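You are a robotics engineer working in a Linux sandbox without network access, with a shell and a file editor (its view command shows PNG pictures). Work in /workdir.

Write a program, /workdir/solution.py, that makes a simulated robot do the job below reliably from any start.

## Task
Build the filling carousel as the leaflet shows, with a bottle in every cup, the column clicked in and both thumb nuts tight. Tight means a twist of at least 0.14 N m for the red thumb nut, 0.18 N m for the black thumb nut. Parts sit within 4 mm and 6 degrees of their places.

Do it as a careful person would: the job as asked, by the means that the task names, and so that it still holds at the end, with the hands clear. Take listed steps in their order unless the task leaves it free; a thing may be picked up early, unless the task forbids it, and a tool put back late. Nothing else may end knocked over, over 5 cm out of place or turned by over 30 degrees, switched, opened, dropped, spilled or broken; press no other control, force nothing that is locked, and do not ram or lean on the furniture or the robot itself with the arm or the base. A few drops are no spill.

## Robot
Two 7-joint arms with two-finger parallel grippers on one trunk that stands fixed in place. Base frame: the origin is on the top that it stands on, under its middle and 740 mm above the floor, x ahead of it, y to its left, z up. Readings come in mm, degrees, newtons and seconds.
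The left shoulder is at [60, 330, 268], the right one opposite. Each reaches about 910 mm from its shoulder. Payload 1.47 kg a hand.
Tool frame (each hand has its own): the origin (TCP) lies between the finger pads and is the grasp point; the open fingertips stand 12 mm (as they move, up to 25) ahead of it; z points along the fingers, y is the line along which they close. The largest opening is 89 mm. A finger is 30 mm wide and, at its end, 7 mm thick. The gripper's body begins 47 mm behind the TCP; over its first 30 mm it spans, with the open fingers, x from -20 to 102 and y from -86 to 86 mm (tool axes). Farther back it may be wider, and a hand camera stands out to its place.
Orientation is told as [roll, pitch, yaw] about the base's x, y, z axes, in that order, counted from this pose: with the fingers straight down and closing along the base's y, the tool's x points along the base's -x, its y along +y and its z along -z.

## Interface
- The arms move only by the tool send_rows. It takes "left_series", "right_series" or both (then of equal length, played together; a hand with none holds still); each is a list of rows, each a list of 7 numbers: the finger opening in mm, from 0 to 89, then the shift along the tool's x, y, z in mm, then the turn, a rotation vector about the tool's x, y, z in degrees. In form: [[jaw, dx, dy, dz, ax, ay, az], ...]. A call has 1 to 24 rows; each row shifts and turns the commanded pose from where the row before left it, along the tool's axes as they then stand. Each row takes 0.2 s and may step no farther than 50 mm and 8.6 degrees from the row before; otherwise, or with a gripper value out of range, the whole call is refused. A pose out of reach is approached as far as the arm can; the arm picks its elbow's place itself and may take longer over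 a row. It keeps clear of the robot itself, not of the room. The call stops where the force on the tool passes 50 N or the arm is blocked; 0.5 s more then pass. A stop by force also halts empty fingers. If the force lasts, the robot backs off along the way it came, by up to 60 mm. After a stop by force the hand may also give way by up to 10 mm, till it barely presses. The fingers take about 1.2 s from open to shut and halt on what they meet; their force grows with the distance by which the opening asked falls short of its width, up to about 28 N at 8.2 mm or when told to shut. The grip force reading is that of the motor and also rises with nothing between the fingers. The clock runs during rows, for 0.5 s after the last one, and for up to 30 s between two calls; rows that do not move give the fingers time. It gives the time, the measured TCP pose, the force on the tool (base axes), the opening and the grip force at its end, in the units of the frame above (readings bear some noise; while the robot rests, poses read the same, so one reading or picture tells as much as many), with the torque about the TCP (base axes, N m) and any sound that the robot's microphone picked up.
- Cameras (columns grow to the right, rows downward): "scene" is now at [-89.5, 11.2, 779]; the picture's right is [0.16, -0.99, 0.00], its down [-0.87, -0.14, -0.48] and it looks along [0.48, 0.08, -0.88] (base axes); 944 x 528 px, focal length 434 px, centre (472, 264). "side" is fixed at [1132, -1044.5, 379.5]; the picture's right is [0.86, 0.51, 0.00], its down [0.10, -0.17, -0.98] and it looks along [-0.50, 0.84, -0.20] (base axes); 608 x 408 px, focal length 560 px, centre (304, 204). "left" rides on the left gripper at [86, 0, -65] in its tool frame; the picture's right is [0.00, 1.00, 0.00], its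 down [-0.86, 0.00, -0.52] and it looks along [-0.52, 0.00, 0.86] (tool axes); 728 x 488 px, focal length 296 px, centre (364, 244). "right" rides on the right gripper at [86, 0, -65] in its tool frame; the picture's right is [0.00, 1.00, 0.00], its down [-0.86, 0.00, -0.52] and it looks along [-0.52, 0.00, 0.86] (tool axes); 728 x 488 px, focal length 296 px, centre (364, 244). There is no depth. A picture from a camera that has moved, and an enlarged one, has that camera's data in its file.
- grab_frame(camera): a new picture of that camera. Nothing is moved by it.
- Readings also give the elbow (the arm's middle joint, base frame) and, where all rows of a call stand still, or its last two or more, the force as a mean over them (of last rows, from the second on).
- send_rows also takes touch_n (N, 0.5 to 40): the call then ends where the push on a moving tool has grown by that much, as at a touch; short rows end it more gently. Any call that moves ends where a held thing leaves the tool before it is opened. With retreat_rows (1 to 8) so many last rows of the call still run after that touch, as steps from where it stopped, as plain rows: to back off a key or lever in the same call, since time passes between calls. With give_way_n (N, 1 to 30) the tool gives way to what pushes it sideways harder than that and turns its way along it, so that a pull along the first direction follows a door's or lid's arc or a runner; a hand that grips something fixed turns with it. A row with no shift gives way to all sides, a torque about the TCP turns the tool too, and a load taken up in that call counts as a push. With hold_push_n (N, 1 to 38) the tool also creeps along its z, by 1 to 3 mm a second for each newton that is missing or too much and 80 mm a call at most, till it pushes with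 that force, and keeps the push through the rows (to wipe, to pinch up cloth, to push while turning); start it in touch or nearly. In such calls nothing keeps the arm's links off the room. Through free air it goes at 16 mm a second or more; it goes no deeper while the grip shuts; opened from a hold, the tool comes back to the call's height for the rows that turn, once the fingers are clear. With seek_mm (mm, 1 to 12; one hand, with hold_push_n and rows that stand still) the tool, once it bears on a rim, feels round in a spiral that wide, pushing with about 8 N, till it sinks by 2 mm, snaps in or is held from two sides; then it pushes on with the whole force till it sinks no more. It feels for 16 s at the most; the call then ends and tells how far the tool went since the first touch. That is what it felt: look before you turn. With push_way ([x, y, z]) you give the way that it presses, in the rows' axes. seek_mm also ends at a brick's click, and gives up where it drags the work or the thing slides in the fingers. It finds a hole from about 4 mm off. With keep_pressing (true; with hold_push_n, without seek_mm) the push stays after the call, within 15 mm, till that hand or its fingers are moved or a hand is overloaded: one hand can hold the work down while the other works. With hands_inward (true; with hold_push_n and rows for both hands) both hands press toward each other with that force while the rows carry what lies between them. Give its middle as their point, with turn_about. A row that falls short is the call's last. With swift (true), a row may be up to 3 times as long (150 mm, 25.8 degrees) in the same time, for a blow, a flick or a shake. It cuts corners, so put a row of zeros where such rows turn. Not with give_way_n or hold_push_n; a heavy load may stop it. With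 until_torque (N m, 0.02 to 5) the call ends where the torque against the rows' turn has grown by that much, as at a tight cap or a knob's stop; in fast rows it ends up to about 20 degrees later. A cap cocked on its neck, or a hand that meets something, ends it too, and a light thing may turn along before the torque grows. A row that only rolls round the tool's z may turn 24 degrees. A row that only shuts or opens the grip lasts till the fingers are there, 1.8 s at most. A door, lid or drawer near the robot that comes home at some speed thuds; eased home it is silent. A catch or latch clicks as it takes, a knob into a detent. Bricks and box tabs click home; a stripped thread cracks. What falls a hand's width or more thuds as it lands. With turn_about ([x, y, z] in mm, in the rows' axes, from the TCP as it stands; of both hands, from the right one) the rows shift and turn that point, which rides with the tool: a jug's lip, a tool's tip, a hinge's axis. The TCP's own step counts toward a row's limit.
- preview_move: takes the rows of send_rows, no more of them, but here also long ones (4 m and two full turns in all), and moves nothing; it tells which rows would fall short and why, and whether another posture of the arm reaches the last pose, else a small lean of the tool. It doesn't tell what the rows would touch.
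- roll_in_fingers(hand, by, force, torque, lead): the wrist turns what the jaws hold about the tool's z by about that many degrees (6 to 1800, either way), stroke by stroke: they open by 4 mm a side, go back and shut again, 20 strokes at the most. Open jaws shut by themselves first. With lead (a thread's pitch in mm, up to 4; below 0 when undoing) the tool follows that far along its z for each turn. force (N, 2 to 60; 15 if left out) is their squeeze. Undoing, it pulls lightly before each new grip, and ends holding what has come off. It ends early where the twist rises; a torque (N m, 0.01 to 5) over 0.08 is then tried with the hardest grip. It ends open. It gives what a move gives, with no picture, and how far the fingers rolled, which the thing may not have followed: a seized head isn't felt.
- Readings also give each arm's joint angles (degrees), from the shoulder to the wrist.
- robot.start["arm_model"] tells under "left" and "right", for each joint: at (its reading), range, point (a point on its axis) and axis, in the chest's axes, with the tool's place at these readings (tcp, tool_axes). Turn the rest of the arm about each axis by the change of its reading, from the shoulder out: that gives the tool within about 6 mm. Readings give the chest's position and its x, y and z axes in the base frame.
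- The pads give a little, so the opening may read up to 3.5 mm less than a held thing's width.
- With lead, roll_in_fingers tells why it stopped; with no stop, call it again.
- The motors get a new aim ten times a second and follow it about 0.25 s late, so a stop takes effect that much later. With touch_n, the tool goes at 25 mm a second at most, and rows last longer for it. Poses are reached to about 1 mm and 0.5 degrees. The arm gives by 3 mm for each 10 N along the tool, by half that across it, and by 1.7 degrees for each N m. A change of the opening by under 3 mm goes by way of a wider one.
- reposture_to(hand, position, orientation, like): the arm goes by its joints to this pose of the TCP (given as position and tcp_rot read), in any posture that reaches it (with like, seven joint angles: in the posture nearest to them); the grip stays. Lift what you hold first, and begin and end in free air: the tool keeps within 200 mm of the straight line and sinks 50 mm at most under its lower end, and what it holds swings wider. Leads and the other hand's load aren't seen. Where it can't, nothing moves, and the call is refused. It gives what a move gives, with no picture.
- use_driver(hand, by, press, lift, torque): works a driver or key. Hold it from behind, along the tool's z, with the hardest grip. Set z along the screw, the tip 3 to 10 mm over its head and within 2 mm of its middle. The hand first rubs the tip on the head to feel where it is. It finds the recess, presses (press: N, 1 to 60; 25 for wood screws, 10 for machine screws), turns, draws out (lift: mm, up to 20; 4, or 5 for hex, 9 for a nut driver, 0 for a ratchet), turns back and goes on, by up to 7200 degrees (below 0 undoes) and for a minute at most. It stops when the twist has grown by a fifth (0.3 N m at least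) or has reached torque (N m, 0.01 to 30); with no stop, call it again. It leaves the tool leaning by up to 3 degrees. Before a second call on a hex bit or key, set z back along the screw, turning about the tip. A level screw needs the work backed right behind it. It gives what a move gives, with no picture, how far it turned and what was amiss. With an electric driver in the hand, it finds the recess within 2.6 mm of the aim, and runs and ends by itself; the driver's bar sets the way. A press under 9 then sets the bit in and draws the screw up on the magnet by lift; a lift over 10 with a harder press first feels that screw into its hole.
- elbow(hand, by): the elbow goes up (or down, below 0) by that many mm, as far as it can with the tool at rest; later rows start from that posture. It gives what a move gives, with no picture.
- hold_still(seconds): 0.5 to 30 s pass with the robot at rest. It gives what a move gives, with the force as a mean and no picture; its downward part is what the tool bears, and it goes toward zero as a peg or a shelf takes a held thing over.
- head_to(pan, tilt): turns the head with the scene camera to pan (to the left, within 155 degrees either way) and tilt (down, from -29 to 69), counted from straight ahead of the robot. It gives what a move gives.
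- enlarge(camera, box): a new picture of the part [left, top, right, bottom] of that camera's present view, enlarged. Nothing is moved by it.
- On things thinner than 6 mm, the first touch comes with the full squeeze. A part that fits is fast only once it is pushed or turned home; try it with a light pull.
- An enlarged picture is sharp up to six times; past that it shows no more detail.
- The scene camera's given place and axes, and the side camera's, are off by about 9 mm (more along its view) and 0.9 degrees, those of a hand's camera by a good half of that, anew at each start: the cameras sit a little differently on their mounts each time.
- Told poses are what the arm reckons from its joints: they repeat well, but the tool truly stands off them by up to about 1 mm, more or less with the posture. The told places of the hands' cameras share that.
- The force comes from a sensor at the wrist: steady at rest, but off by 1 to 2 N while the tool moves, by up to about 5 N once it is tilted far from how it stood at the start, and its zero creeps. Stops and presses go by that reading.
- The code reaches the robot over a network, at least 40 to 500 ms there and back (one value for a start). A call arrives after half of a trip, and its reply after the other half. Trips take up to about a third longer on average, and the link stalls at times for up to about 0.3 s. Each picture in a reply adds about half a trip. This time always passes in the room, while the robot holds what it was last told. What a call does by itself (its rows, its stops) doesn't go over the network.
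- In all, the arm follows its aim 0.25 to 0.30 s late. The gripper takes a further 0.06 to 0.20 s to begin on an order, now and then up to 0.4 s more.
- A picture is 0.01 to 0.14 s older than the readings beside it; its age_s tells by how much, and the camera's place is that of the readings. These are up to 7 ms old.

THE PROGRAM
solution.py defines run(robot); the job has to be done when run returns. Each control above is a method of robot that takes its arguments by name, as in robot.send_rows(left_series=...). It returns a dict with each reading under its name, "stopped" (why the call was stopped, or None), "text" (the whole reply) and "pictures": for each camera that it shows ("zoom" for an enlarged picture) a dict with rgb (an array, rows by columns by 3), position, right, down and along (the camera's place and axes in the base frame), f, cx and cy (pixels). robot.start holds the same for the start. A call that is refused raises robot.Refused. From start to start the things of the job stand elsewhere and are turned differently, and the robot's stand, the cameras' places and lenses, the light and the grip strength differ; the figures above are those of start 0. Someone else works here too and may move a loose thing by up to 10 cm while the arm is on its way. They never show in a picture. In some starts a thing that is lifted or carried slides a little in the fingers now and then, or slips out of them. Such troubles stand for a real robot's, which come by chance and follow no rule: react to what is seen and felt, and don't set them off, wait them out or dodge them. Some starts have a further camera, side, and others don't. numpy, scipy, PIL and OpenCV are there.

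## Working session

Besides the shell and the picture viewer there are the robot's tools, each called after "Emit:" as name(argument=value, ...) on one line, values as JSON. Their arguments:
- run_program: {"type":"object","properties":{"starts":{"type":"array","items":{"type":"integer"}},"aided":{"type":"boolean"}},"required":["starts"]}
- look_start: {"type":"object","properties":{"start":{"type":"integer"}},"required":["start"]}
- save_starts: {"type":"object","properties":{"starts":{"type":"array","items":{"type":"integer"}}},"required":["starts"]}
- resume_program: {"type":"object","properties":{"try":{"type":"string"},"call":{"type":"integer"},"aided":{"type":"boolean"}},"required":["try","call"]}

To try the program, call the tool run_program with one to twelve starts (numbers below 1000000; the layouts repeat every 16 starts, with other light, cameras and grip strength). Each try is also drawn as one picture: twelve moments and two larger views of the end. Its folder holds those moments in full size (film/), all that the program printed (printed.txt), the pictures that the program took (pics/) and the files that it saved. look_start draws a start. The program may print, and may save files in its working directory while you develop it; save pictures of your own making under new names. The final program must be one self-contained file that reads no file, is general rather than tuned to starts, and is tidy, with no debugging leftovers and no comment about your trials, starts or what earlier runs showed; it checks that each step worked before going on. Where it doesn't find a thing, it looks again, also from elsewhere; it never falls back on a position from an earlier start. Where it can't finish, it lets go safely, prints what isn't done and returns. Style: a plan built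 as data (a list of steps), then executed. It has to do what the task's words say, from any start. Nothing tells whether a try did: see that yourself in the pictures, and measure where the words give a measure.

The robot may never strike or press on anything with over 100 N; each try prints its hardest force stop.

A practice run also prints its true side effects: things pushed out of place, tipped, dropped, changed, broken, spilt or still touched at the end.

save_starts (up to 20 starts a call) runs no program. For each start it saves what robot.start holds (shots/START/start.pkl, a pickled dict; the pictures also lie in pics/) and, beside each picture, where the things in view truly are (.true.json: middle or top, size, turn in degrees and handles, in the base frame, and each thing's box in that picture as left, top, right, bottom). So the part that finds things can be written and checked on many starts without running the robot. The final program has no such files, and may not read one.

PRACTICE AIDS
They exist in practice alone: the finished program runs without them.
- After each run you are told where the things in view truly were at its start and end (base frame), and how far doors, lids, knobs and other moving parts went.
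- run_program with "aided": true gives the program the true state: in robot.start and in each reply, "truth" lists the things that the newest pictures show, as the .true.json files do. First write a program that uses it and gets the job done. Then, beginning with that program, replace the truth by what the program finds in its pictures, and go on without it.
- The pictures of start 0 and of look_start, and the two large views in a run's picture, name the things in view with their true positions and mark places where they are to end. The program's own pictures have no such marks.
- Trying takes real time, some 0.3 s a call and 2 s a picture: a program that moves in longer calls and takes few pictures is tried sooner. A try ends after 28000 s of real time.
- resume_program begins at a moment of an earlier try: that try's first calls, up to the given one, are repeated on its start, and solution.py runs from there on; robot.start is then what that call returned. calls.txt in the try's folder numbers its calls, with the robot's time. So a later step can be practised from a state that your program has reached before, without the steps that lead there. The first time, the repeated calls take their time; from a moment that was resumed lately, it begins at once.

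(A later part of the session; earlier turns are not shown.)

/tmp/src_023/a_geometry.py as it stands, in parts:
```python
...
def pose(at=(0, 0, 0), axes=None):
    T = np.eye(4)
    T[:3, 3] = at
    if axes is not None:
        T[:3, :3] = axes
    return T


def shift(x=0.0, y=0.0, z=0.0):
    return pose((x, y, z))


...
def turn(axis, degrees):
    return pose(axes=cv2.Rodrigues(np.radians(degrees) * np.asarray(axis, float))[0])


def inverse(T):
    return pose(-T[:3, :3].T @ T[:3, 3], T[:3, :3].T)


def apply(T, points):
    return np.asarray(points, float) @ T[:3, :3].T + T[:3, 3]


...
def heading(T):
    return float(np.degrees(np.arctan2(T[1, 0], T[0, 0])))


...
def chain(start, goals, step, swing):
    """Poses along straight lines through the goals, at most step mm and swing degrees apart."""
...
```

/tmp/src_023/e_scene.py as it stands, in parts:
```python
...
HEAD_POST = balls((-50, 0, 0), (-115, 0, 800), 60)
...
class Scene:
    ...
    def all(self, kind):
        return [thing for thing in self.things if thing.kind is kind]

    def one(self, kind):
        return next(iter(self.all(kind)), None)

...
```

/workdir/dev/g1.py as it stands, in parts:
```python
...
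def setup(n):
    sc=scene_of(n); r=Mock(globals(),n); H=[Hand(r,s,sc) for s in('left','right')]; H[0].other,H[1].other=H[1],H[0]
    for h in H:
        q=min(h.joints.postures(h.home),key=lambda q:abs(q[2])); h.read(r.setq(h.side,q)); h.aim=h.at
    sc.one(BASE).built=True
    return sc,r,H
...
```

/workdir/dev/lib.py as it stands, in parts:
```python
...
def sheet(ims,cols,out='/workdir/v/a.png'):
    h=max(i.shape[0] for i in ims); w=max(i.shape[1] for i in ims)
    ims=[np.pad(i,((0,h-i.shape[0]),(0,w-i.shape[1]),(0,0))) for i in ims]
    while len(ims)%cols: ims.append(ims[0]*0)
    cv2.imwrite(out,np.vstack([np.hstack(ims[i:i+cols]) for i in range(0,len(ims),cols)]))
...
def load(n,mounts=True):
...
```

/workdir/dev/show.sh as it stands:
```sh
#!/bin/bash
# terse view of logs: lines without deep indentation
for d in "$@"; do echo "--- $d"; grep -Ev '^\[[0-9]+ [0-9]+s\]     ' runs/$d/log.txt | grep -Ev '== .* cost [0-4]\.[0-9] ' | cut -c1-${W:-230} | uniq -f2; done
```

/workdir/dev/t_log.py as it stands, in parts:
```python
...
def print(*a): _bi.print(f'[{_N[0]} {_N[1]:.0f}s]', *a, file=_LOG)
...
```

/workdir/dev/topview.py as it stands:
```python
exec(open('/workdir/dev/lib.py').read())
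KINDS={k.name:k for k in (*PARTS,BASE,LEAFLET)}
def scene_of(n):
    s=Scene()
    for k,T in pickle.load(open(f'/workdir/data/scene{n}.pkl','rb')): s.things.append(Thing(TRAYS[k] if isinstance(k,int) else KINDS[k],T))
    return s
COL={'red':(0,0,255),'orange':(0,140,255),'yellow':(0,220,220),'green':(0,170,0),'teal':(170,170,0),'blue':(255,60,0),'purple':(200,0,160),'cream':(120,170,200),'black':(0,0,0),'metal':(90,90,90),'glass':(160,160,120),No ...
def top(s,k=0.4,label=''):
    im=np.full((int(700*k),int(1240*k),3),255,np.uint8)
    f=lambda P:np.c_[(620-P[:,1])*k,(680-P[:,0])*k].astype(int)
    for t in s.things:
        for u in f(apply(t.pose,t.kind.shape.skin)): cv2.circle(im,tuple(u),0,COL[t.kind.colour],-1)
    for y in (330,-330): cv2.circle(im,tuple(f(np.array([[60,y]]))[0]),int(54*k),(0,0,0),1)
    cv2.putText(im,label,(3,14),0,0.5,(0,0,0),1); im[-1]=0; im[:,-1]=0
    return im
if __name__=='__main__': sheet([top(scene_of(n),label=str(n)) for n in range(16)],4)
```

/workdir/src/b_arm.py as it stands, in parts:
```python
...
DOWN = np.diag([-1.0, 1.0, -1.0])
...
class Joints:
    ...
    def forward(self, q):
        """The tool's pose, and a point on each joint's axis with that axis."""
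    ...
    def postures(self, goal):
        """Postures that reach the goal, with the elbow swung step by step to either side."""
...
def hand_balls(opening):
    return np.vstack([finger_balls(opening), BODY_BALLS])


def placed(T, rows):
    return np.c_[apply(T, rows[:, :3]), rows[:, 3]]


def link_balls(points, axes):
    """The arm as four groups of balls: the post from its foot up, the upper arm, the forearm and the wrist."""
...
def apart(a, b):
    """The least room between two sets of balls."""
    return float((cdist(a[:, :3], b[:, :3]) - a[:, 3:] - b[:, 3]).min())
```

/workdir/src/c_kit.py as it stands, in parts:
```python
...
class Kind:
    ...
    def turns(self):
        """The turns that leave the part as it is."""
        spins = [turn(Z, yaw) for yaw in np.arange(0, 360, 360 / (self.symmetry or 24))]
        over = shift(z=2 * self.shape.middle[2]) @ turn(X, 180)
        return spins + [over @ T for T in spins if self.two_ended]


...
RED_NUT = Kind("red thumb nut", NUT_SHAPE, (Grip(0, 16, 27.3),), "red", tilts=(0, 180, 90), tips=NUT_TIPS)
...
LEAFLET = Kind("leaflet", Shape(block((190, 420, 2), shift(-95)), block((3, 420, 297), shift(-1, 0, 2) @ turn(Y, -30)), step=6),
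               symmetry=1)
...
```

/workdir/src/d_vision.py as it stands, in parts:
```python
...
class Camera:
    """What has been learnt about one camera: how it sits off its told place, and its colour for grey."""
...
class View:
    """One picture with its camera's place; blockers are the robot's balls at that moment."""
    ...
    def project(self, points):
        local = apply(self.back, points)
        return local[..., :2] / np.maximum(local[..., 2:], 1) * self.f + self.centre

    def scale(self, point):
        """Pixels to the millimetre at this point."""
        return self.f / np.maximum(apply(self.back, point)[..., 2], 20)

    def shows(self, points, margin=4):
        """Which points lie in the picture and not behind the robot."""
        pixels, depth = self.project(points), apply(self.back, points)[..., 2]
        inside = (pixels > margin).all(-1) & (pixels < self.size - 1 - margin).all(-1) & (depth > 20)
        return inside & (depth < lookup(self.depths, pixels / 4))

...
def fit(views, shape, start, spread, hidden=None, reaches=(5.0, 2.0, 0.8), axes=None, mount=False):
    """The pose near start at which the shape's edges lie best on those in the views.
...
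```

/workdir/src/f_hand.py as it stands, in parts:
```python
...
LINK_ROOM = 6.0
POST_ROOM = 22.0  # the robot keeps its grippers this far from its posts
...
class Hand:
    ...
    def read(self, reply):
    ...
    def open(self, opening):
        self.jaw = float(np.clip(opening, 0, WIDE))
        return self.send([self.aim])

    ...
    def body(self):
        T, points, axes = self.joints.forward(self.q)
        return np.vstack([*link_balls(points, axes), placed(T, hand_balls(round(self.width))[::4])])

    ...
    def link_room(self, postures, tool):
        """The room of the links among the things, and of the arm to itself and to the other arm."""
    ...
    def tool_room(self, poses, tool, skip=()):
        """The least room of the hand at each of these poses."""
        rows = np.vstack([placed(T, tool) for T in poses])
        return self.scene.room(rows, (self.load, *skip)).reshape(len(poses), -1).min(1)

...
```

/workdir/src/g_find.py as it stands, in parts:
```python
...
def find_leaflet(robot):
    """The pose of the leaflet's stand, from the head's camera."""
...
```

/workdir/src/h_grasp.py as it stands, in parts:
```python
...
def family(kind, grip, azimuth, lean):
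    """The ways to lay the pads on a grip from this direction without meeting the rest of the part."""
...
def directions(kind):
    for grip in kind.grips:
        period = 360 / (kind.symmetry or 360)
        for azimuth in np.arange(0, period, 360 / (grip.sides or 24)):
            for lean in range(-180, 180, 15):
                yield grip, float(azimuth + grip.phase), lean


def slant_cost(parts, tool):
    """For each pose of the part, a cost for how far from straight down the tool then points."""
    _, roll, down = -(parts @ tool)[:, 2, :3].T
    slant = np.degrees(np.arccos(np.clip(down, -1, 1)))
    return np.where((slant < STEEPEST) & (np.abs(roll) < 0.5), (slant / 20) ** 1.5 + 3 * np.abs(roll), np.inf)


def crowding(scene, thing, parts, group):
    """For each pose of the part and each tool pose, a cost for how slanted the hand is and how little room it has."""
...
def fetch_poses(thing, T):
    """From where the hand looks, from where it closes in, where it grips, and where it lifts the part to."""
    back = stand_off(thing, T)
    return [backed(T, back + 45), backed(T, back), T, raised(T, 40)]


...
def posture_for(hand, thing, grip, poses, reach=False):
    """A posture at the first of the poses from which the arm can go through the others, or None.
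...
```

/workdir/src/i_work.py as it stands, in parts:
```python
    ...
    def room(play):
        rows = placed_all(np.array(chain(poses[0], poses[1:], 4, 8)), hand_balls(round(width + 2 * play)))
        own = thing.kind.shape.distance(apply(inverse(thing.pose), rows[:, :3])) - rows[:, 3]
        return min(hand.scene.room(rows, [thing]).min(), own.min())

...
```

```bash
cd /workdir; cp -r src /tmp/src_023; W=170 dev/show.sh 018_start0 | head -20; cat > dev/g4.py <<'EOF'
import sys; _a=sys.argv; sys.argv=['x']; __name__='x'
exec(open('/workdir/dev/g1.py').read())
sc,r,H=setup(0); t=sc.one(RED_NUT); t.pose=shift(68,-243,0)
L=sc.one(LEAFLET).pose; print('leaflet',L[:3,3],heading(L),'nut in leaflet frame',apply(inverse(L),t.middle), 'post',H[1].joints.points[1])
starts=np.array([t.pose@T for T in t.kind.turns()])
for d in directions(t.kind):
    tool = turn(Z, d[1]) @ turn(Y, d[2]) @ pose(axes=DOWN)
    if np.isfinite(slant_cost(starts,tool).min()):
        g=family(t.kind,*d); a=crowding(sc,t,starts,g)+g.costs
        for i in np.flatnonzero(np.isfinite(a.min(1))):
            T=starts[i]@g.tools[a[i].argmin()]; ps=fetch_poses(t,T); tl=hand_balls(34); o=[]
            for h in H:
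                qs=h.joints.postures(T); rooms=[h.link_room([q],tl) for q in qs]
                o.append(round(max(rooms),0) if rooms else None)
            if max(x if x is not None else -99 for x in o)>-12: print(d[2],i*15,'cost',round(a[i].min(),1),'back',-T[:3,2].round(2),'link room',o,'toolroom',round(H[1].tool_room(chain(ps[0],ps[1:],8,8),tl,[t]).min(),1),[posture_for(h,t,g.grip,ps) is not None for h in H])
EOF
OMP_NUM_THREADS=1 python3 dev/g4.py | head -50
```

```text
--- 018_start0
leaflet [257.87  39.44  -1.62] -0.5315254513586619 nut in leaflet frame [-187.38 -284.15    8.05] post [  60.  -329.9  268.2]
45 135 cost 7.3 back [-0.5   0.5   0.71] link room [-16.0, -10.0] toolroom 3.3 [False, False]
45 150 cost 7.3 back [-0.61  0.35  0.71] link room [-17.0, -6.0] toolroom 3.3 [False, False]grep: runs/018_start0/log.txt: No such file or directory
```

```bash
cd /workdir; cat > dev/g4.py <<'EOF'
import sys; _a=sys.argv; sys.argv=['x']; __name__='x'
exec(open('/workdir/dev/g1.py').read())
sc,r,H=setup(0); t=sc.one(RED_NUT); t.pose=shift(68,-243,0)
def terms(h,q,tool):
    fixed = np.vstack([h.other.body(), HEAD_POST]); gripper = tool[(tool[:, 3] > 0) & (tool[:, 0] < 30)]
    T, points, axes = h.joints.forward(q); post, upper, fore, wrist = link_balls(points, axes); hand=placed(T,tool)
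    return np.array([apart(np.vstack([upper, fore, wrist, hand]), h.other.body()) - 15,apart(np.vstack([upper, fore, wrist, hand]), HEAD_POST) - 15,apart(np.vstack([fore, wrist, hand]), post), apart(np.vstack([wrist, hand]), upper),apart(hand, fore), apart(placed(T, gripper), post[2:]) - POST_ROOM + LINK_ROOM,float(sc.room(np.vstack([upper,fore,wrist])).min()) - 6]).round()
starts=np.array([t.pose@T for T in t.kind.turns()])
for d in directions(t.kind):
    tool = turn(Z, d[1]) @ turn(Y, d[2]) @ pose(axes=DOWN)
    if np.isfinite(slant_cost(starts,tool).min()):
        g=family(t.kind,*d); a=crowding(sc,t,starts,g)+g.costs
        for i in np.flatnonzero(np.isfinite(a.min(1))):
            T=starts[i]@g.tools[a[i].argmin()]; tl=hand_balls(34)
            for h in H:
                ts=[terms(h,q,tl) for q in h.joints.postures(T)]
                if ts:
                    b=max(ts,key=lambda x:x.min())
                    if b.min()>-30: print(d[2],i*15,h.side,'cost',round(a[i].min(),1),'back',-T[:3,2].round(2),b)
EOF
OMP_NUM_THREADS=1 python3 dev/g4.py | head -50; ls runs/018_start0 | head; ls runs/018_start0/pics | tail -3
```

```text
-30 195 left cost 6.8 back [0.48 0.13 0.87] [-24. 138. 267. 245.  80. 434. -24.]
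-30 270 left cost 5.9 back [0.   0.5  0.87] [ -6. -18. 229. 244.  65. 375. -11.]
-30 285 left cost 5.9 back [-0.13  0.48  0.87] [-11. -14. 231. 244.  66. 378. -18.]
-30 300 left cost 5.9 back [-0.25  0.43  0.87] [-15. -16. 245. 242.  72. 387. -24.]
-30 315 left cost 5.9 back [-0.35  0.35  0.87] [-16.  -6. 255. 241.  78. 402.  -1.]
-30 330 left cost 5.9 back [-0.43  0.25  0.87] [-17. -15. 263. 241.  79. 419.  24.]
-30 345 left cost 5.9 back [-0.48  0.13  0.87] [-29. -22. 268. 242.  79. 432.  34.]
-15 270 left cost 4.3 back [0.   0.26 0.97] [-26. -21. 254. 243.  77. 416. -15.]
-15 285 left cost 4.3 back [-0.07  0.25  0.97] [-26.  -8. 254. 245.  76. 417. -21.]
-15 300 left cost 4.3 back [-0.13  0.22  0.97] [-25. -16. 256. 245.  77. 422. -17.]
-15 315 left cost 4.3 back [-0.18  0.18  0.97] [-24.  -0. 260. 244.  78. 429. -19.]
-15 330 left cost 4.3 back [-0.22  0.13  0.97] [-26.  -6. 264. 244.  79. 432.  -8.]
15 135 left cost 4.3 back [-0.18  0.18  0.97] [-27.  -0. 260. 244.  78. 418. -19.]
15 150 left cost 4.3 back [-0.22  0.13  0.97] [-26.  -6. 264. 244.  79. 432.  -8.]
30 15 left cost 6.8 back [0.48 0.13 0.87] [-24. 138. 267. 245.  80. 434. -24.]
30 135 left cost 5.8 back [-0.35  0.35  0.87] [-26. -25. 253. 242.  77. 402.   0.]
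30 150 left cost 5.8 back [-0.43  0.25  0.87] [-17. -14. 263. 241.  80. 419.  24.]
30 165 left cost 5.8 back [-0.48  0.13  0.87] [-29. -22. 268. 242.  80. 432.  34.]
45 0 left cost 7.4 back [ 0.71 -0.    0.71] [-24.  81. 278. 242.  76. 447.  18.]
45 0 right cost 7.4 back [ 0.71 -0.    0.71] [415. 163.  -9.  53.  74. -25.  18.]
45 90 left cost 7.3 back [0.   0.71 0.71] [ -5.  -8. 210. 223.  45. 337. -16.]
45 90 right cost 7.3 back [0.   0.71 0.71] [217.  11.  10.  46.  76.  11. -15.]
45 105 right cost 7.3 back [-0.18  0.68  0.71] [229. -15.   8.  46.  77.   7.  11.]
45 120 left cost 7.3 back [-0.35  0.61  0.71] [-10. -29. 250. 241.  77. 356.   8.]
45 135 left cost 7.3 back [-0.5   0.5   0.71] [-12. -16. 253. 240.  80. 379.  34.]
45 135 right cost 7.3 back [-0.5   0.5   0.71] [270. -10.   3.  74.  72.  -2.  34.]
45 150 left cost 7.3 back [-0.61  0.35  0.71] [-14. -17. 263. 240.  76. 407.  30.]
45 150 right cost 7.3 back [-0.61  0.35  0.71] [304.  21.   1.  74.  73.  -6.  30.]
45 165 left cost 7.3 back [-0.68  0.18  0.71] [-19. -17. 271. 241.  75. 428.  12.]
45 165 right cost 7.3 back [-0.68  0.18  0.71] [314.  43.  -4.  62.  72. -20.  12.]
60 0 left cost 9.9 back [ 0.87 -0.    0.5 ] [-18. 100. 282. 242.  71. 448.  16.]
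60 0 right cost 9.9 back [ 0.87 -0.    0.5 ] [305.  97.  -3.  83.  71. -15.  19.]
60 75 left cost 10.1 back [0.22 0.84 0.5 ] [  2. -29. 225. 243.  79. 315. -28.]
60 90 left cost 10.2 back [0.   0.87 0.5 ] [  4. -15. 203. 192.  20. 307.  -4.]
60 90 right cost 10.2 back [0.   0.87 0.5 ] [191. -26.  18.  99.  73.  12.  -0.]
60 150 right cost 9.9 back [-0.75  0.43  0.5 ] [250. -19.   3.  76.  70.  -4.  -7.]
calls.txt
film
film.png
pics
printed.txt
res.json
solution.py
000_scene.png
000_side.json
000_side.png
```

```bash
cd /workdir; cat > dev/v11.py <<'EOF'
exec(open('/workdir/dev/lib.py').read())
ims=[]
s=pickle.load(open('shots/0/start.pkl','rb')); vs=[View(s['pictures']['side'],Camera('scene')),View(s['pictures']['scene'],Camera('scene'))]
allv,_=load(0); vs+=[v for v in allv if v.shows(np.array([[-50,0,60.]]),10)[0] or (np.abs(v.project(np.array([-50,0,100.]))-v.size/2)<v.size/2-20).all() and apply(v.back,(-50,0,100))[2]>100][:4]
for v in vs:
    im=v.rgb[...,::-1].copy()
    for b in HEAD_POST[::2]:
        if apply(v.back,b[:3])[2]>100: cv2.circle(im,tuple(int(x) for x in v.project(b[:3])),int(60*v.scale(b[:3])),(0,0,255),1)
    if v.camera.name!='scene': im=im[::-1,::-1]
    ims.append(cv2.resize(im,(640,int(640*im.shape[0]/im.shape[1]))))
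sheet(ims,2)
EOF
python3 dev/v11.py
```

```text
(no output)
```

View /workdir/v/a.png

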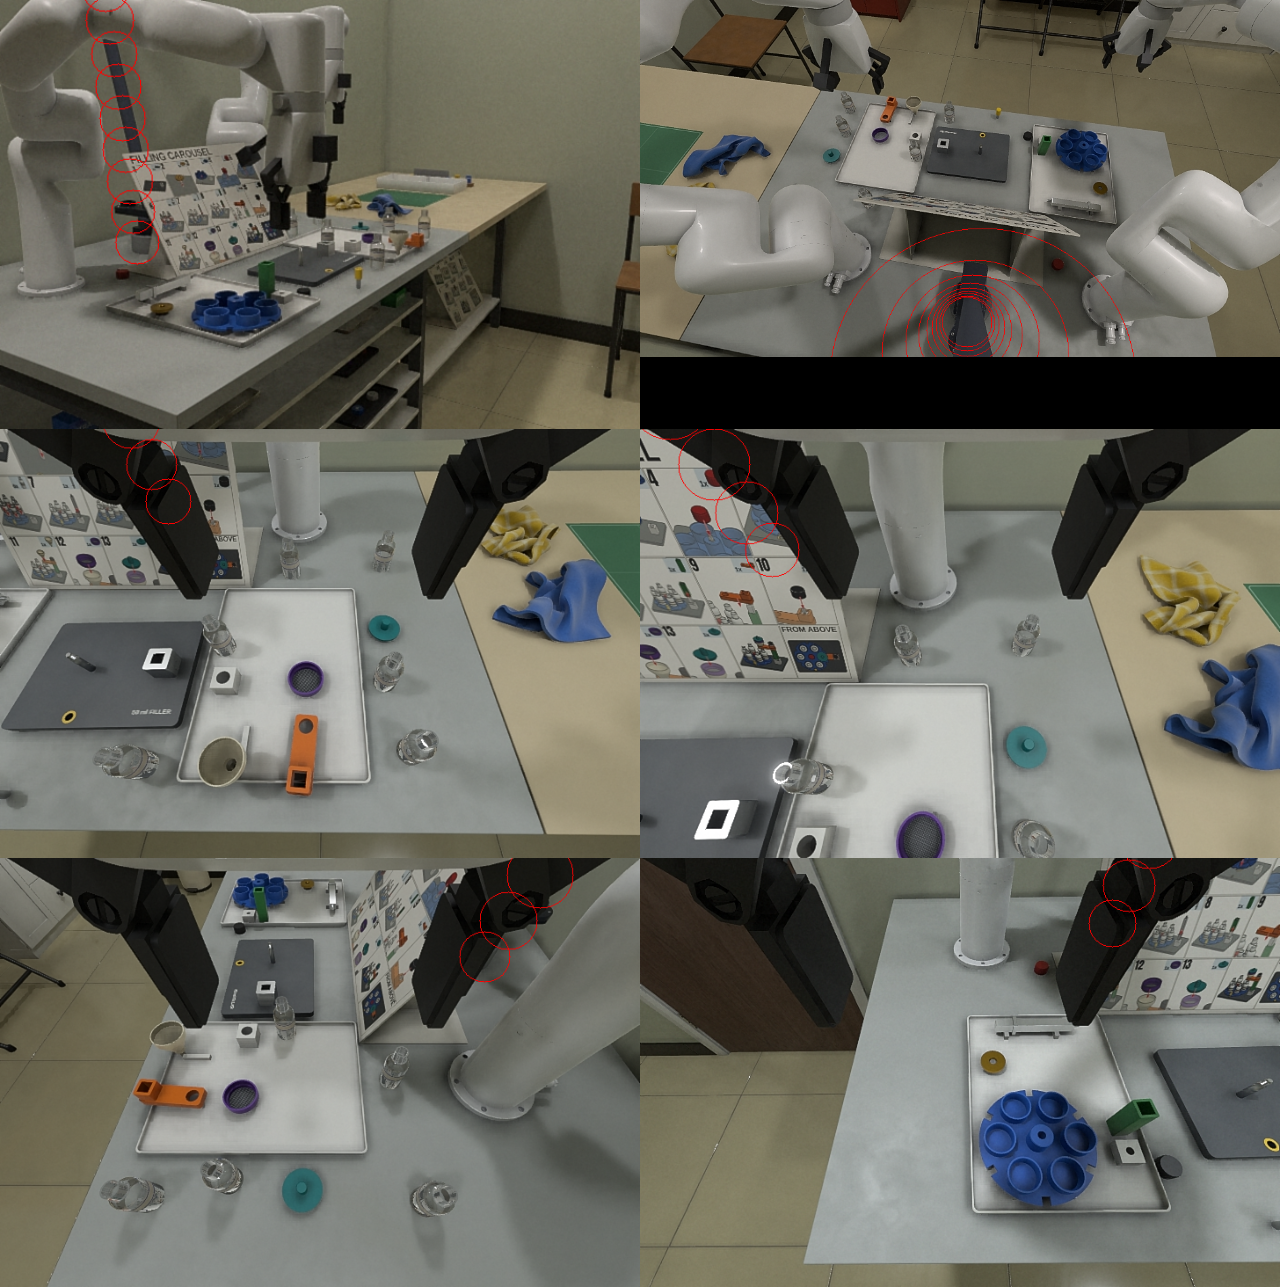

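```bash
cd /workdir; cat > dev/v12.py <<'EOF'
exec(open('/workdir/dev/lib.py').read())
ims=[]
for n in (0,5):
    s=pickle.load(open(f'shots/{n}/start.pkl','rb')); v=View(s['pictures']['scene'],Camera('scene'))
    class R: start=s
    T=find_leaflet(R); T=fit([v],LEAFLET.shape,T,(9,9,9,1,1,1),reaches=(5,3,2)); k=3; c=v.project(apply(T,(-120,0,0)))
    A=np.array([[k,0,600-k*c[0]],[0,k,330-k*c[1]]]); im=cv2.warpAffine(np.clip(v.rgb[...,::-1]*1.6,0,255).astype(np.uint8),A,(1200,520),flags=cv2.INTER_CUBIC)
    for y in(-130,130):
        u=v.project(apply(T,[(0,y,2),(-150,y,2),(-115,y,200)]))@A[:,:2].T+A[:,2]; cv2.polylines(im,[u.astype(np.int32)],True,(0,0,255),1)
    u=v.project(apply(T,[(0,210,2),(-190,210,2),(-190,-210,2),(0,-210,2)]))@A[:,:2].T+A[:,2]; cv2.polylines(im,[u.astype(np.int32)],True,(0,255,0),1)
    ims.append(im)
sheet(ims,1)
EOF
python3 dev/v12.py
```

```text
(no output)
```

View /workdir/v/a.png

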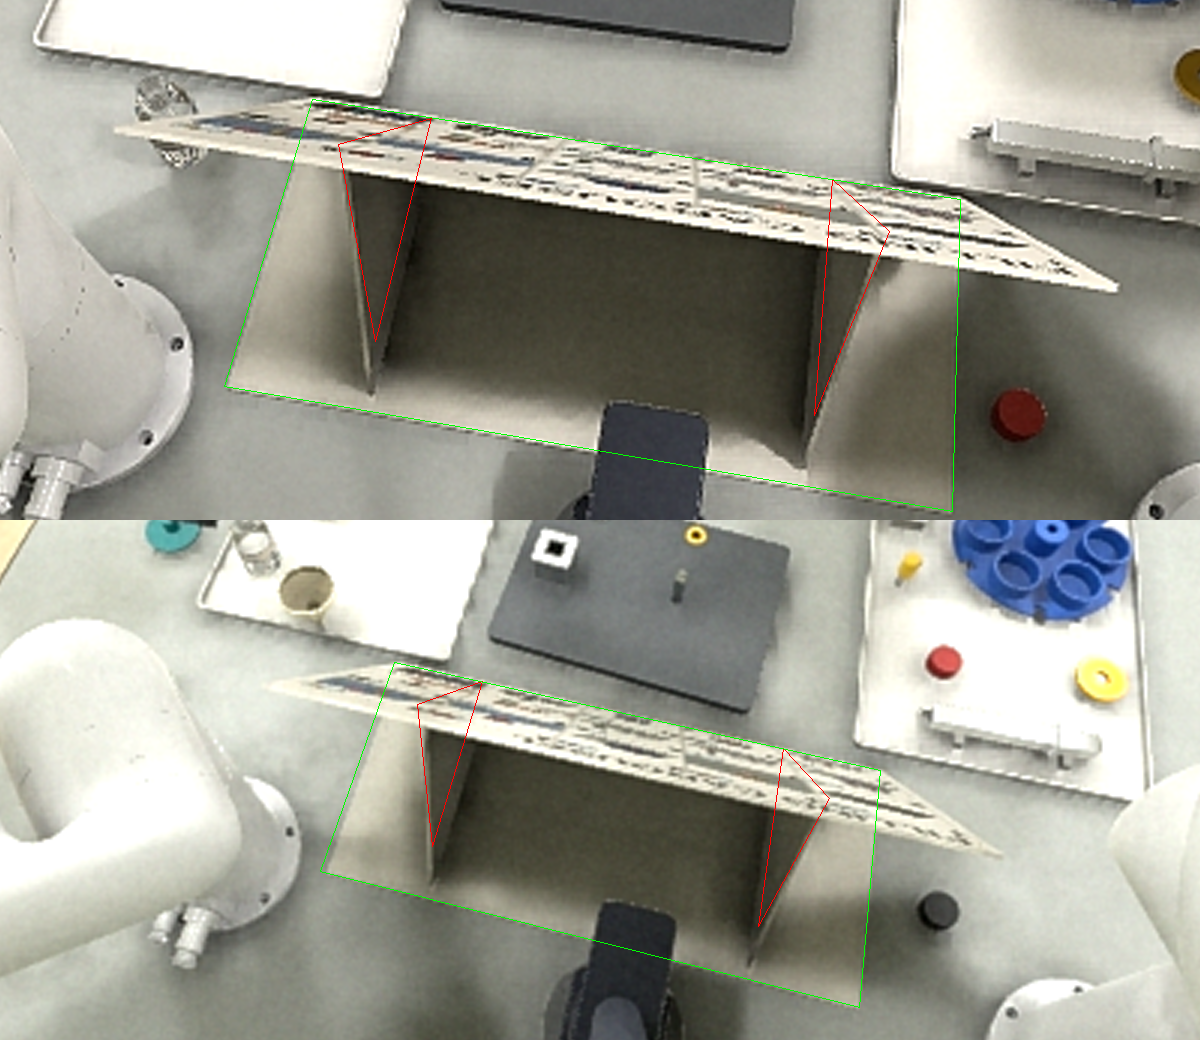

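```bash
cd /workdir; ls; wc -l src/*.py; cat dev/build.sh; cat dev/ed.py; ls runs | tail -20
```

```text
__pycache__
data
dev
pics
runs
shots
solution.py
src
start0
v
   278 src/a_geometry.py
   158 src/b_arm.py
   152 src/c_kit.py
   287 src/d_vision.py
    98 src/e_scene.py
   269 src/f_hand.py
   342 src/g_find.py
   203 src/h_grasp.py
   458 src/i_work.py
    39 src/j_plan.py
  2284 total
#!/bin/bash
cd /workdir; cat src/*.py "$@" > solution.py; python3 -m py_compile solution.py && echo built
def sub(f,a,b,n=1):
    s=open(f).read(); assert s.count(a)>=1,(f,a); assert n==0 or s.count(a)==n,(f,a,s.count(a)); open(f,'w').write(s.replace(a,b))
def cut(f,a,b,new):
    s=open(f).read(); i=s.index(a); j=s.index(b,i) if b else len(s); open(f,'w').write(s[:i]+new+s[j:])
A,B,C,D,E,F,G,H,I,J=('/workdir/src/'+n+'.py' for n in 'a_geometry b_arm c_kit d_vision e_scene f_hand g_find h_grasp i_work j_plan'.split()); L='/workdir/dev/t_log.py'
012_start12
012_start13
012_start14
012_start15
012_start9
013_start3
014_start3
015_start3
016_start0
016_start15
016_start2
016_start7
017_start0
018_start0
019_start2
019_start7
020_start7
021_start7
022_start10
022_start4
```

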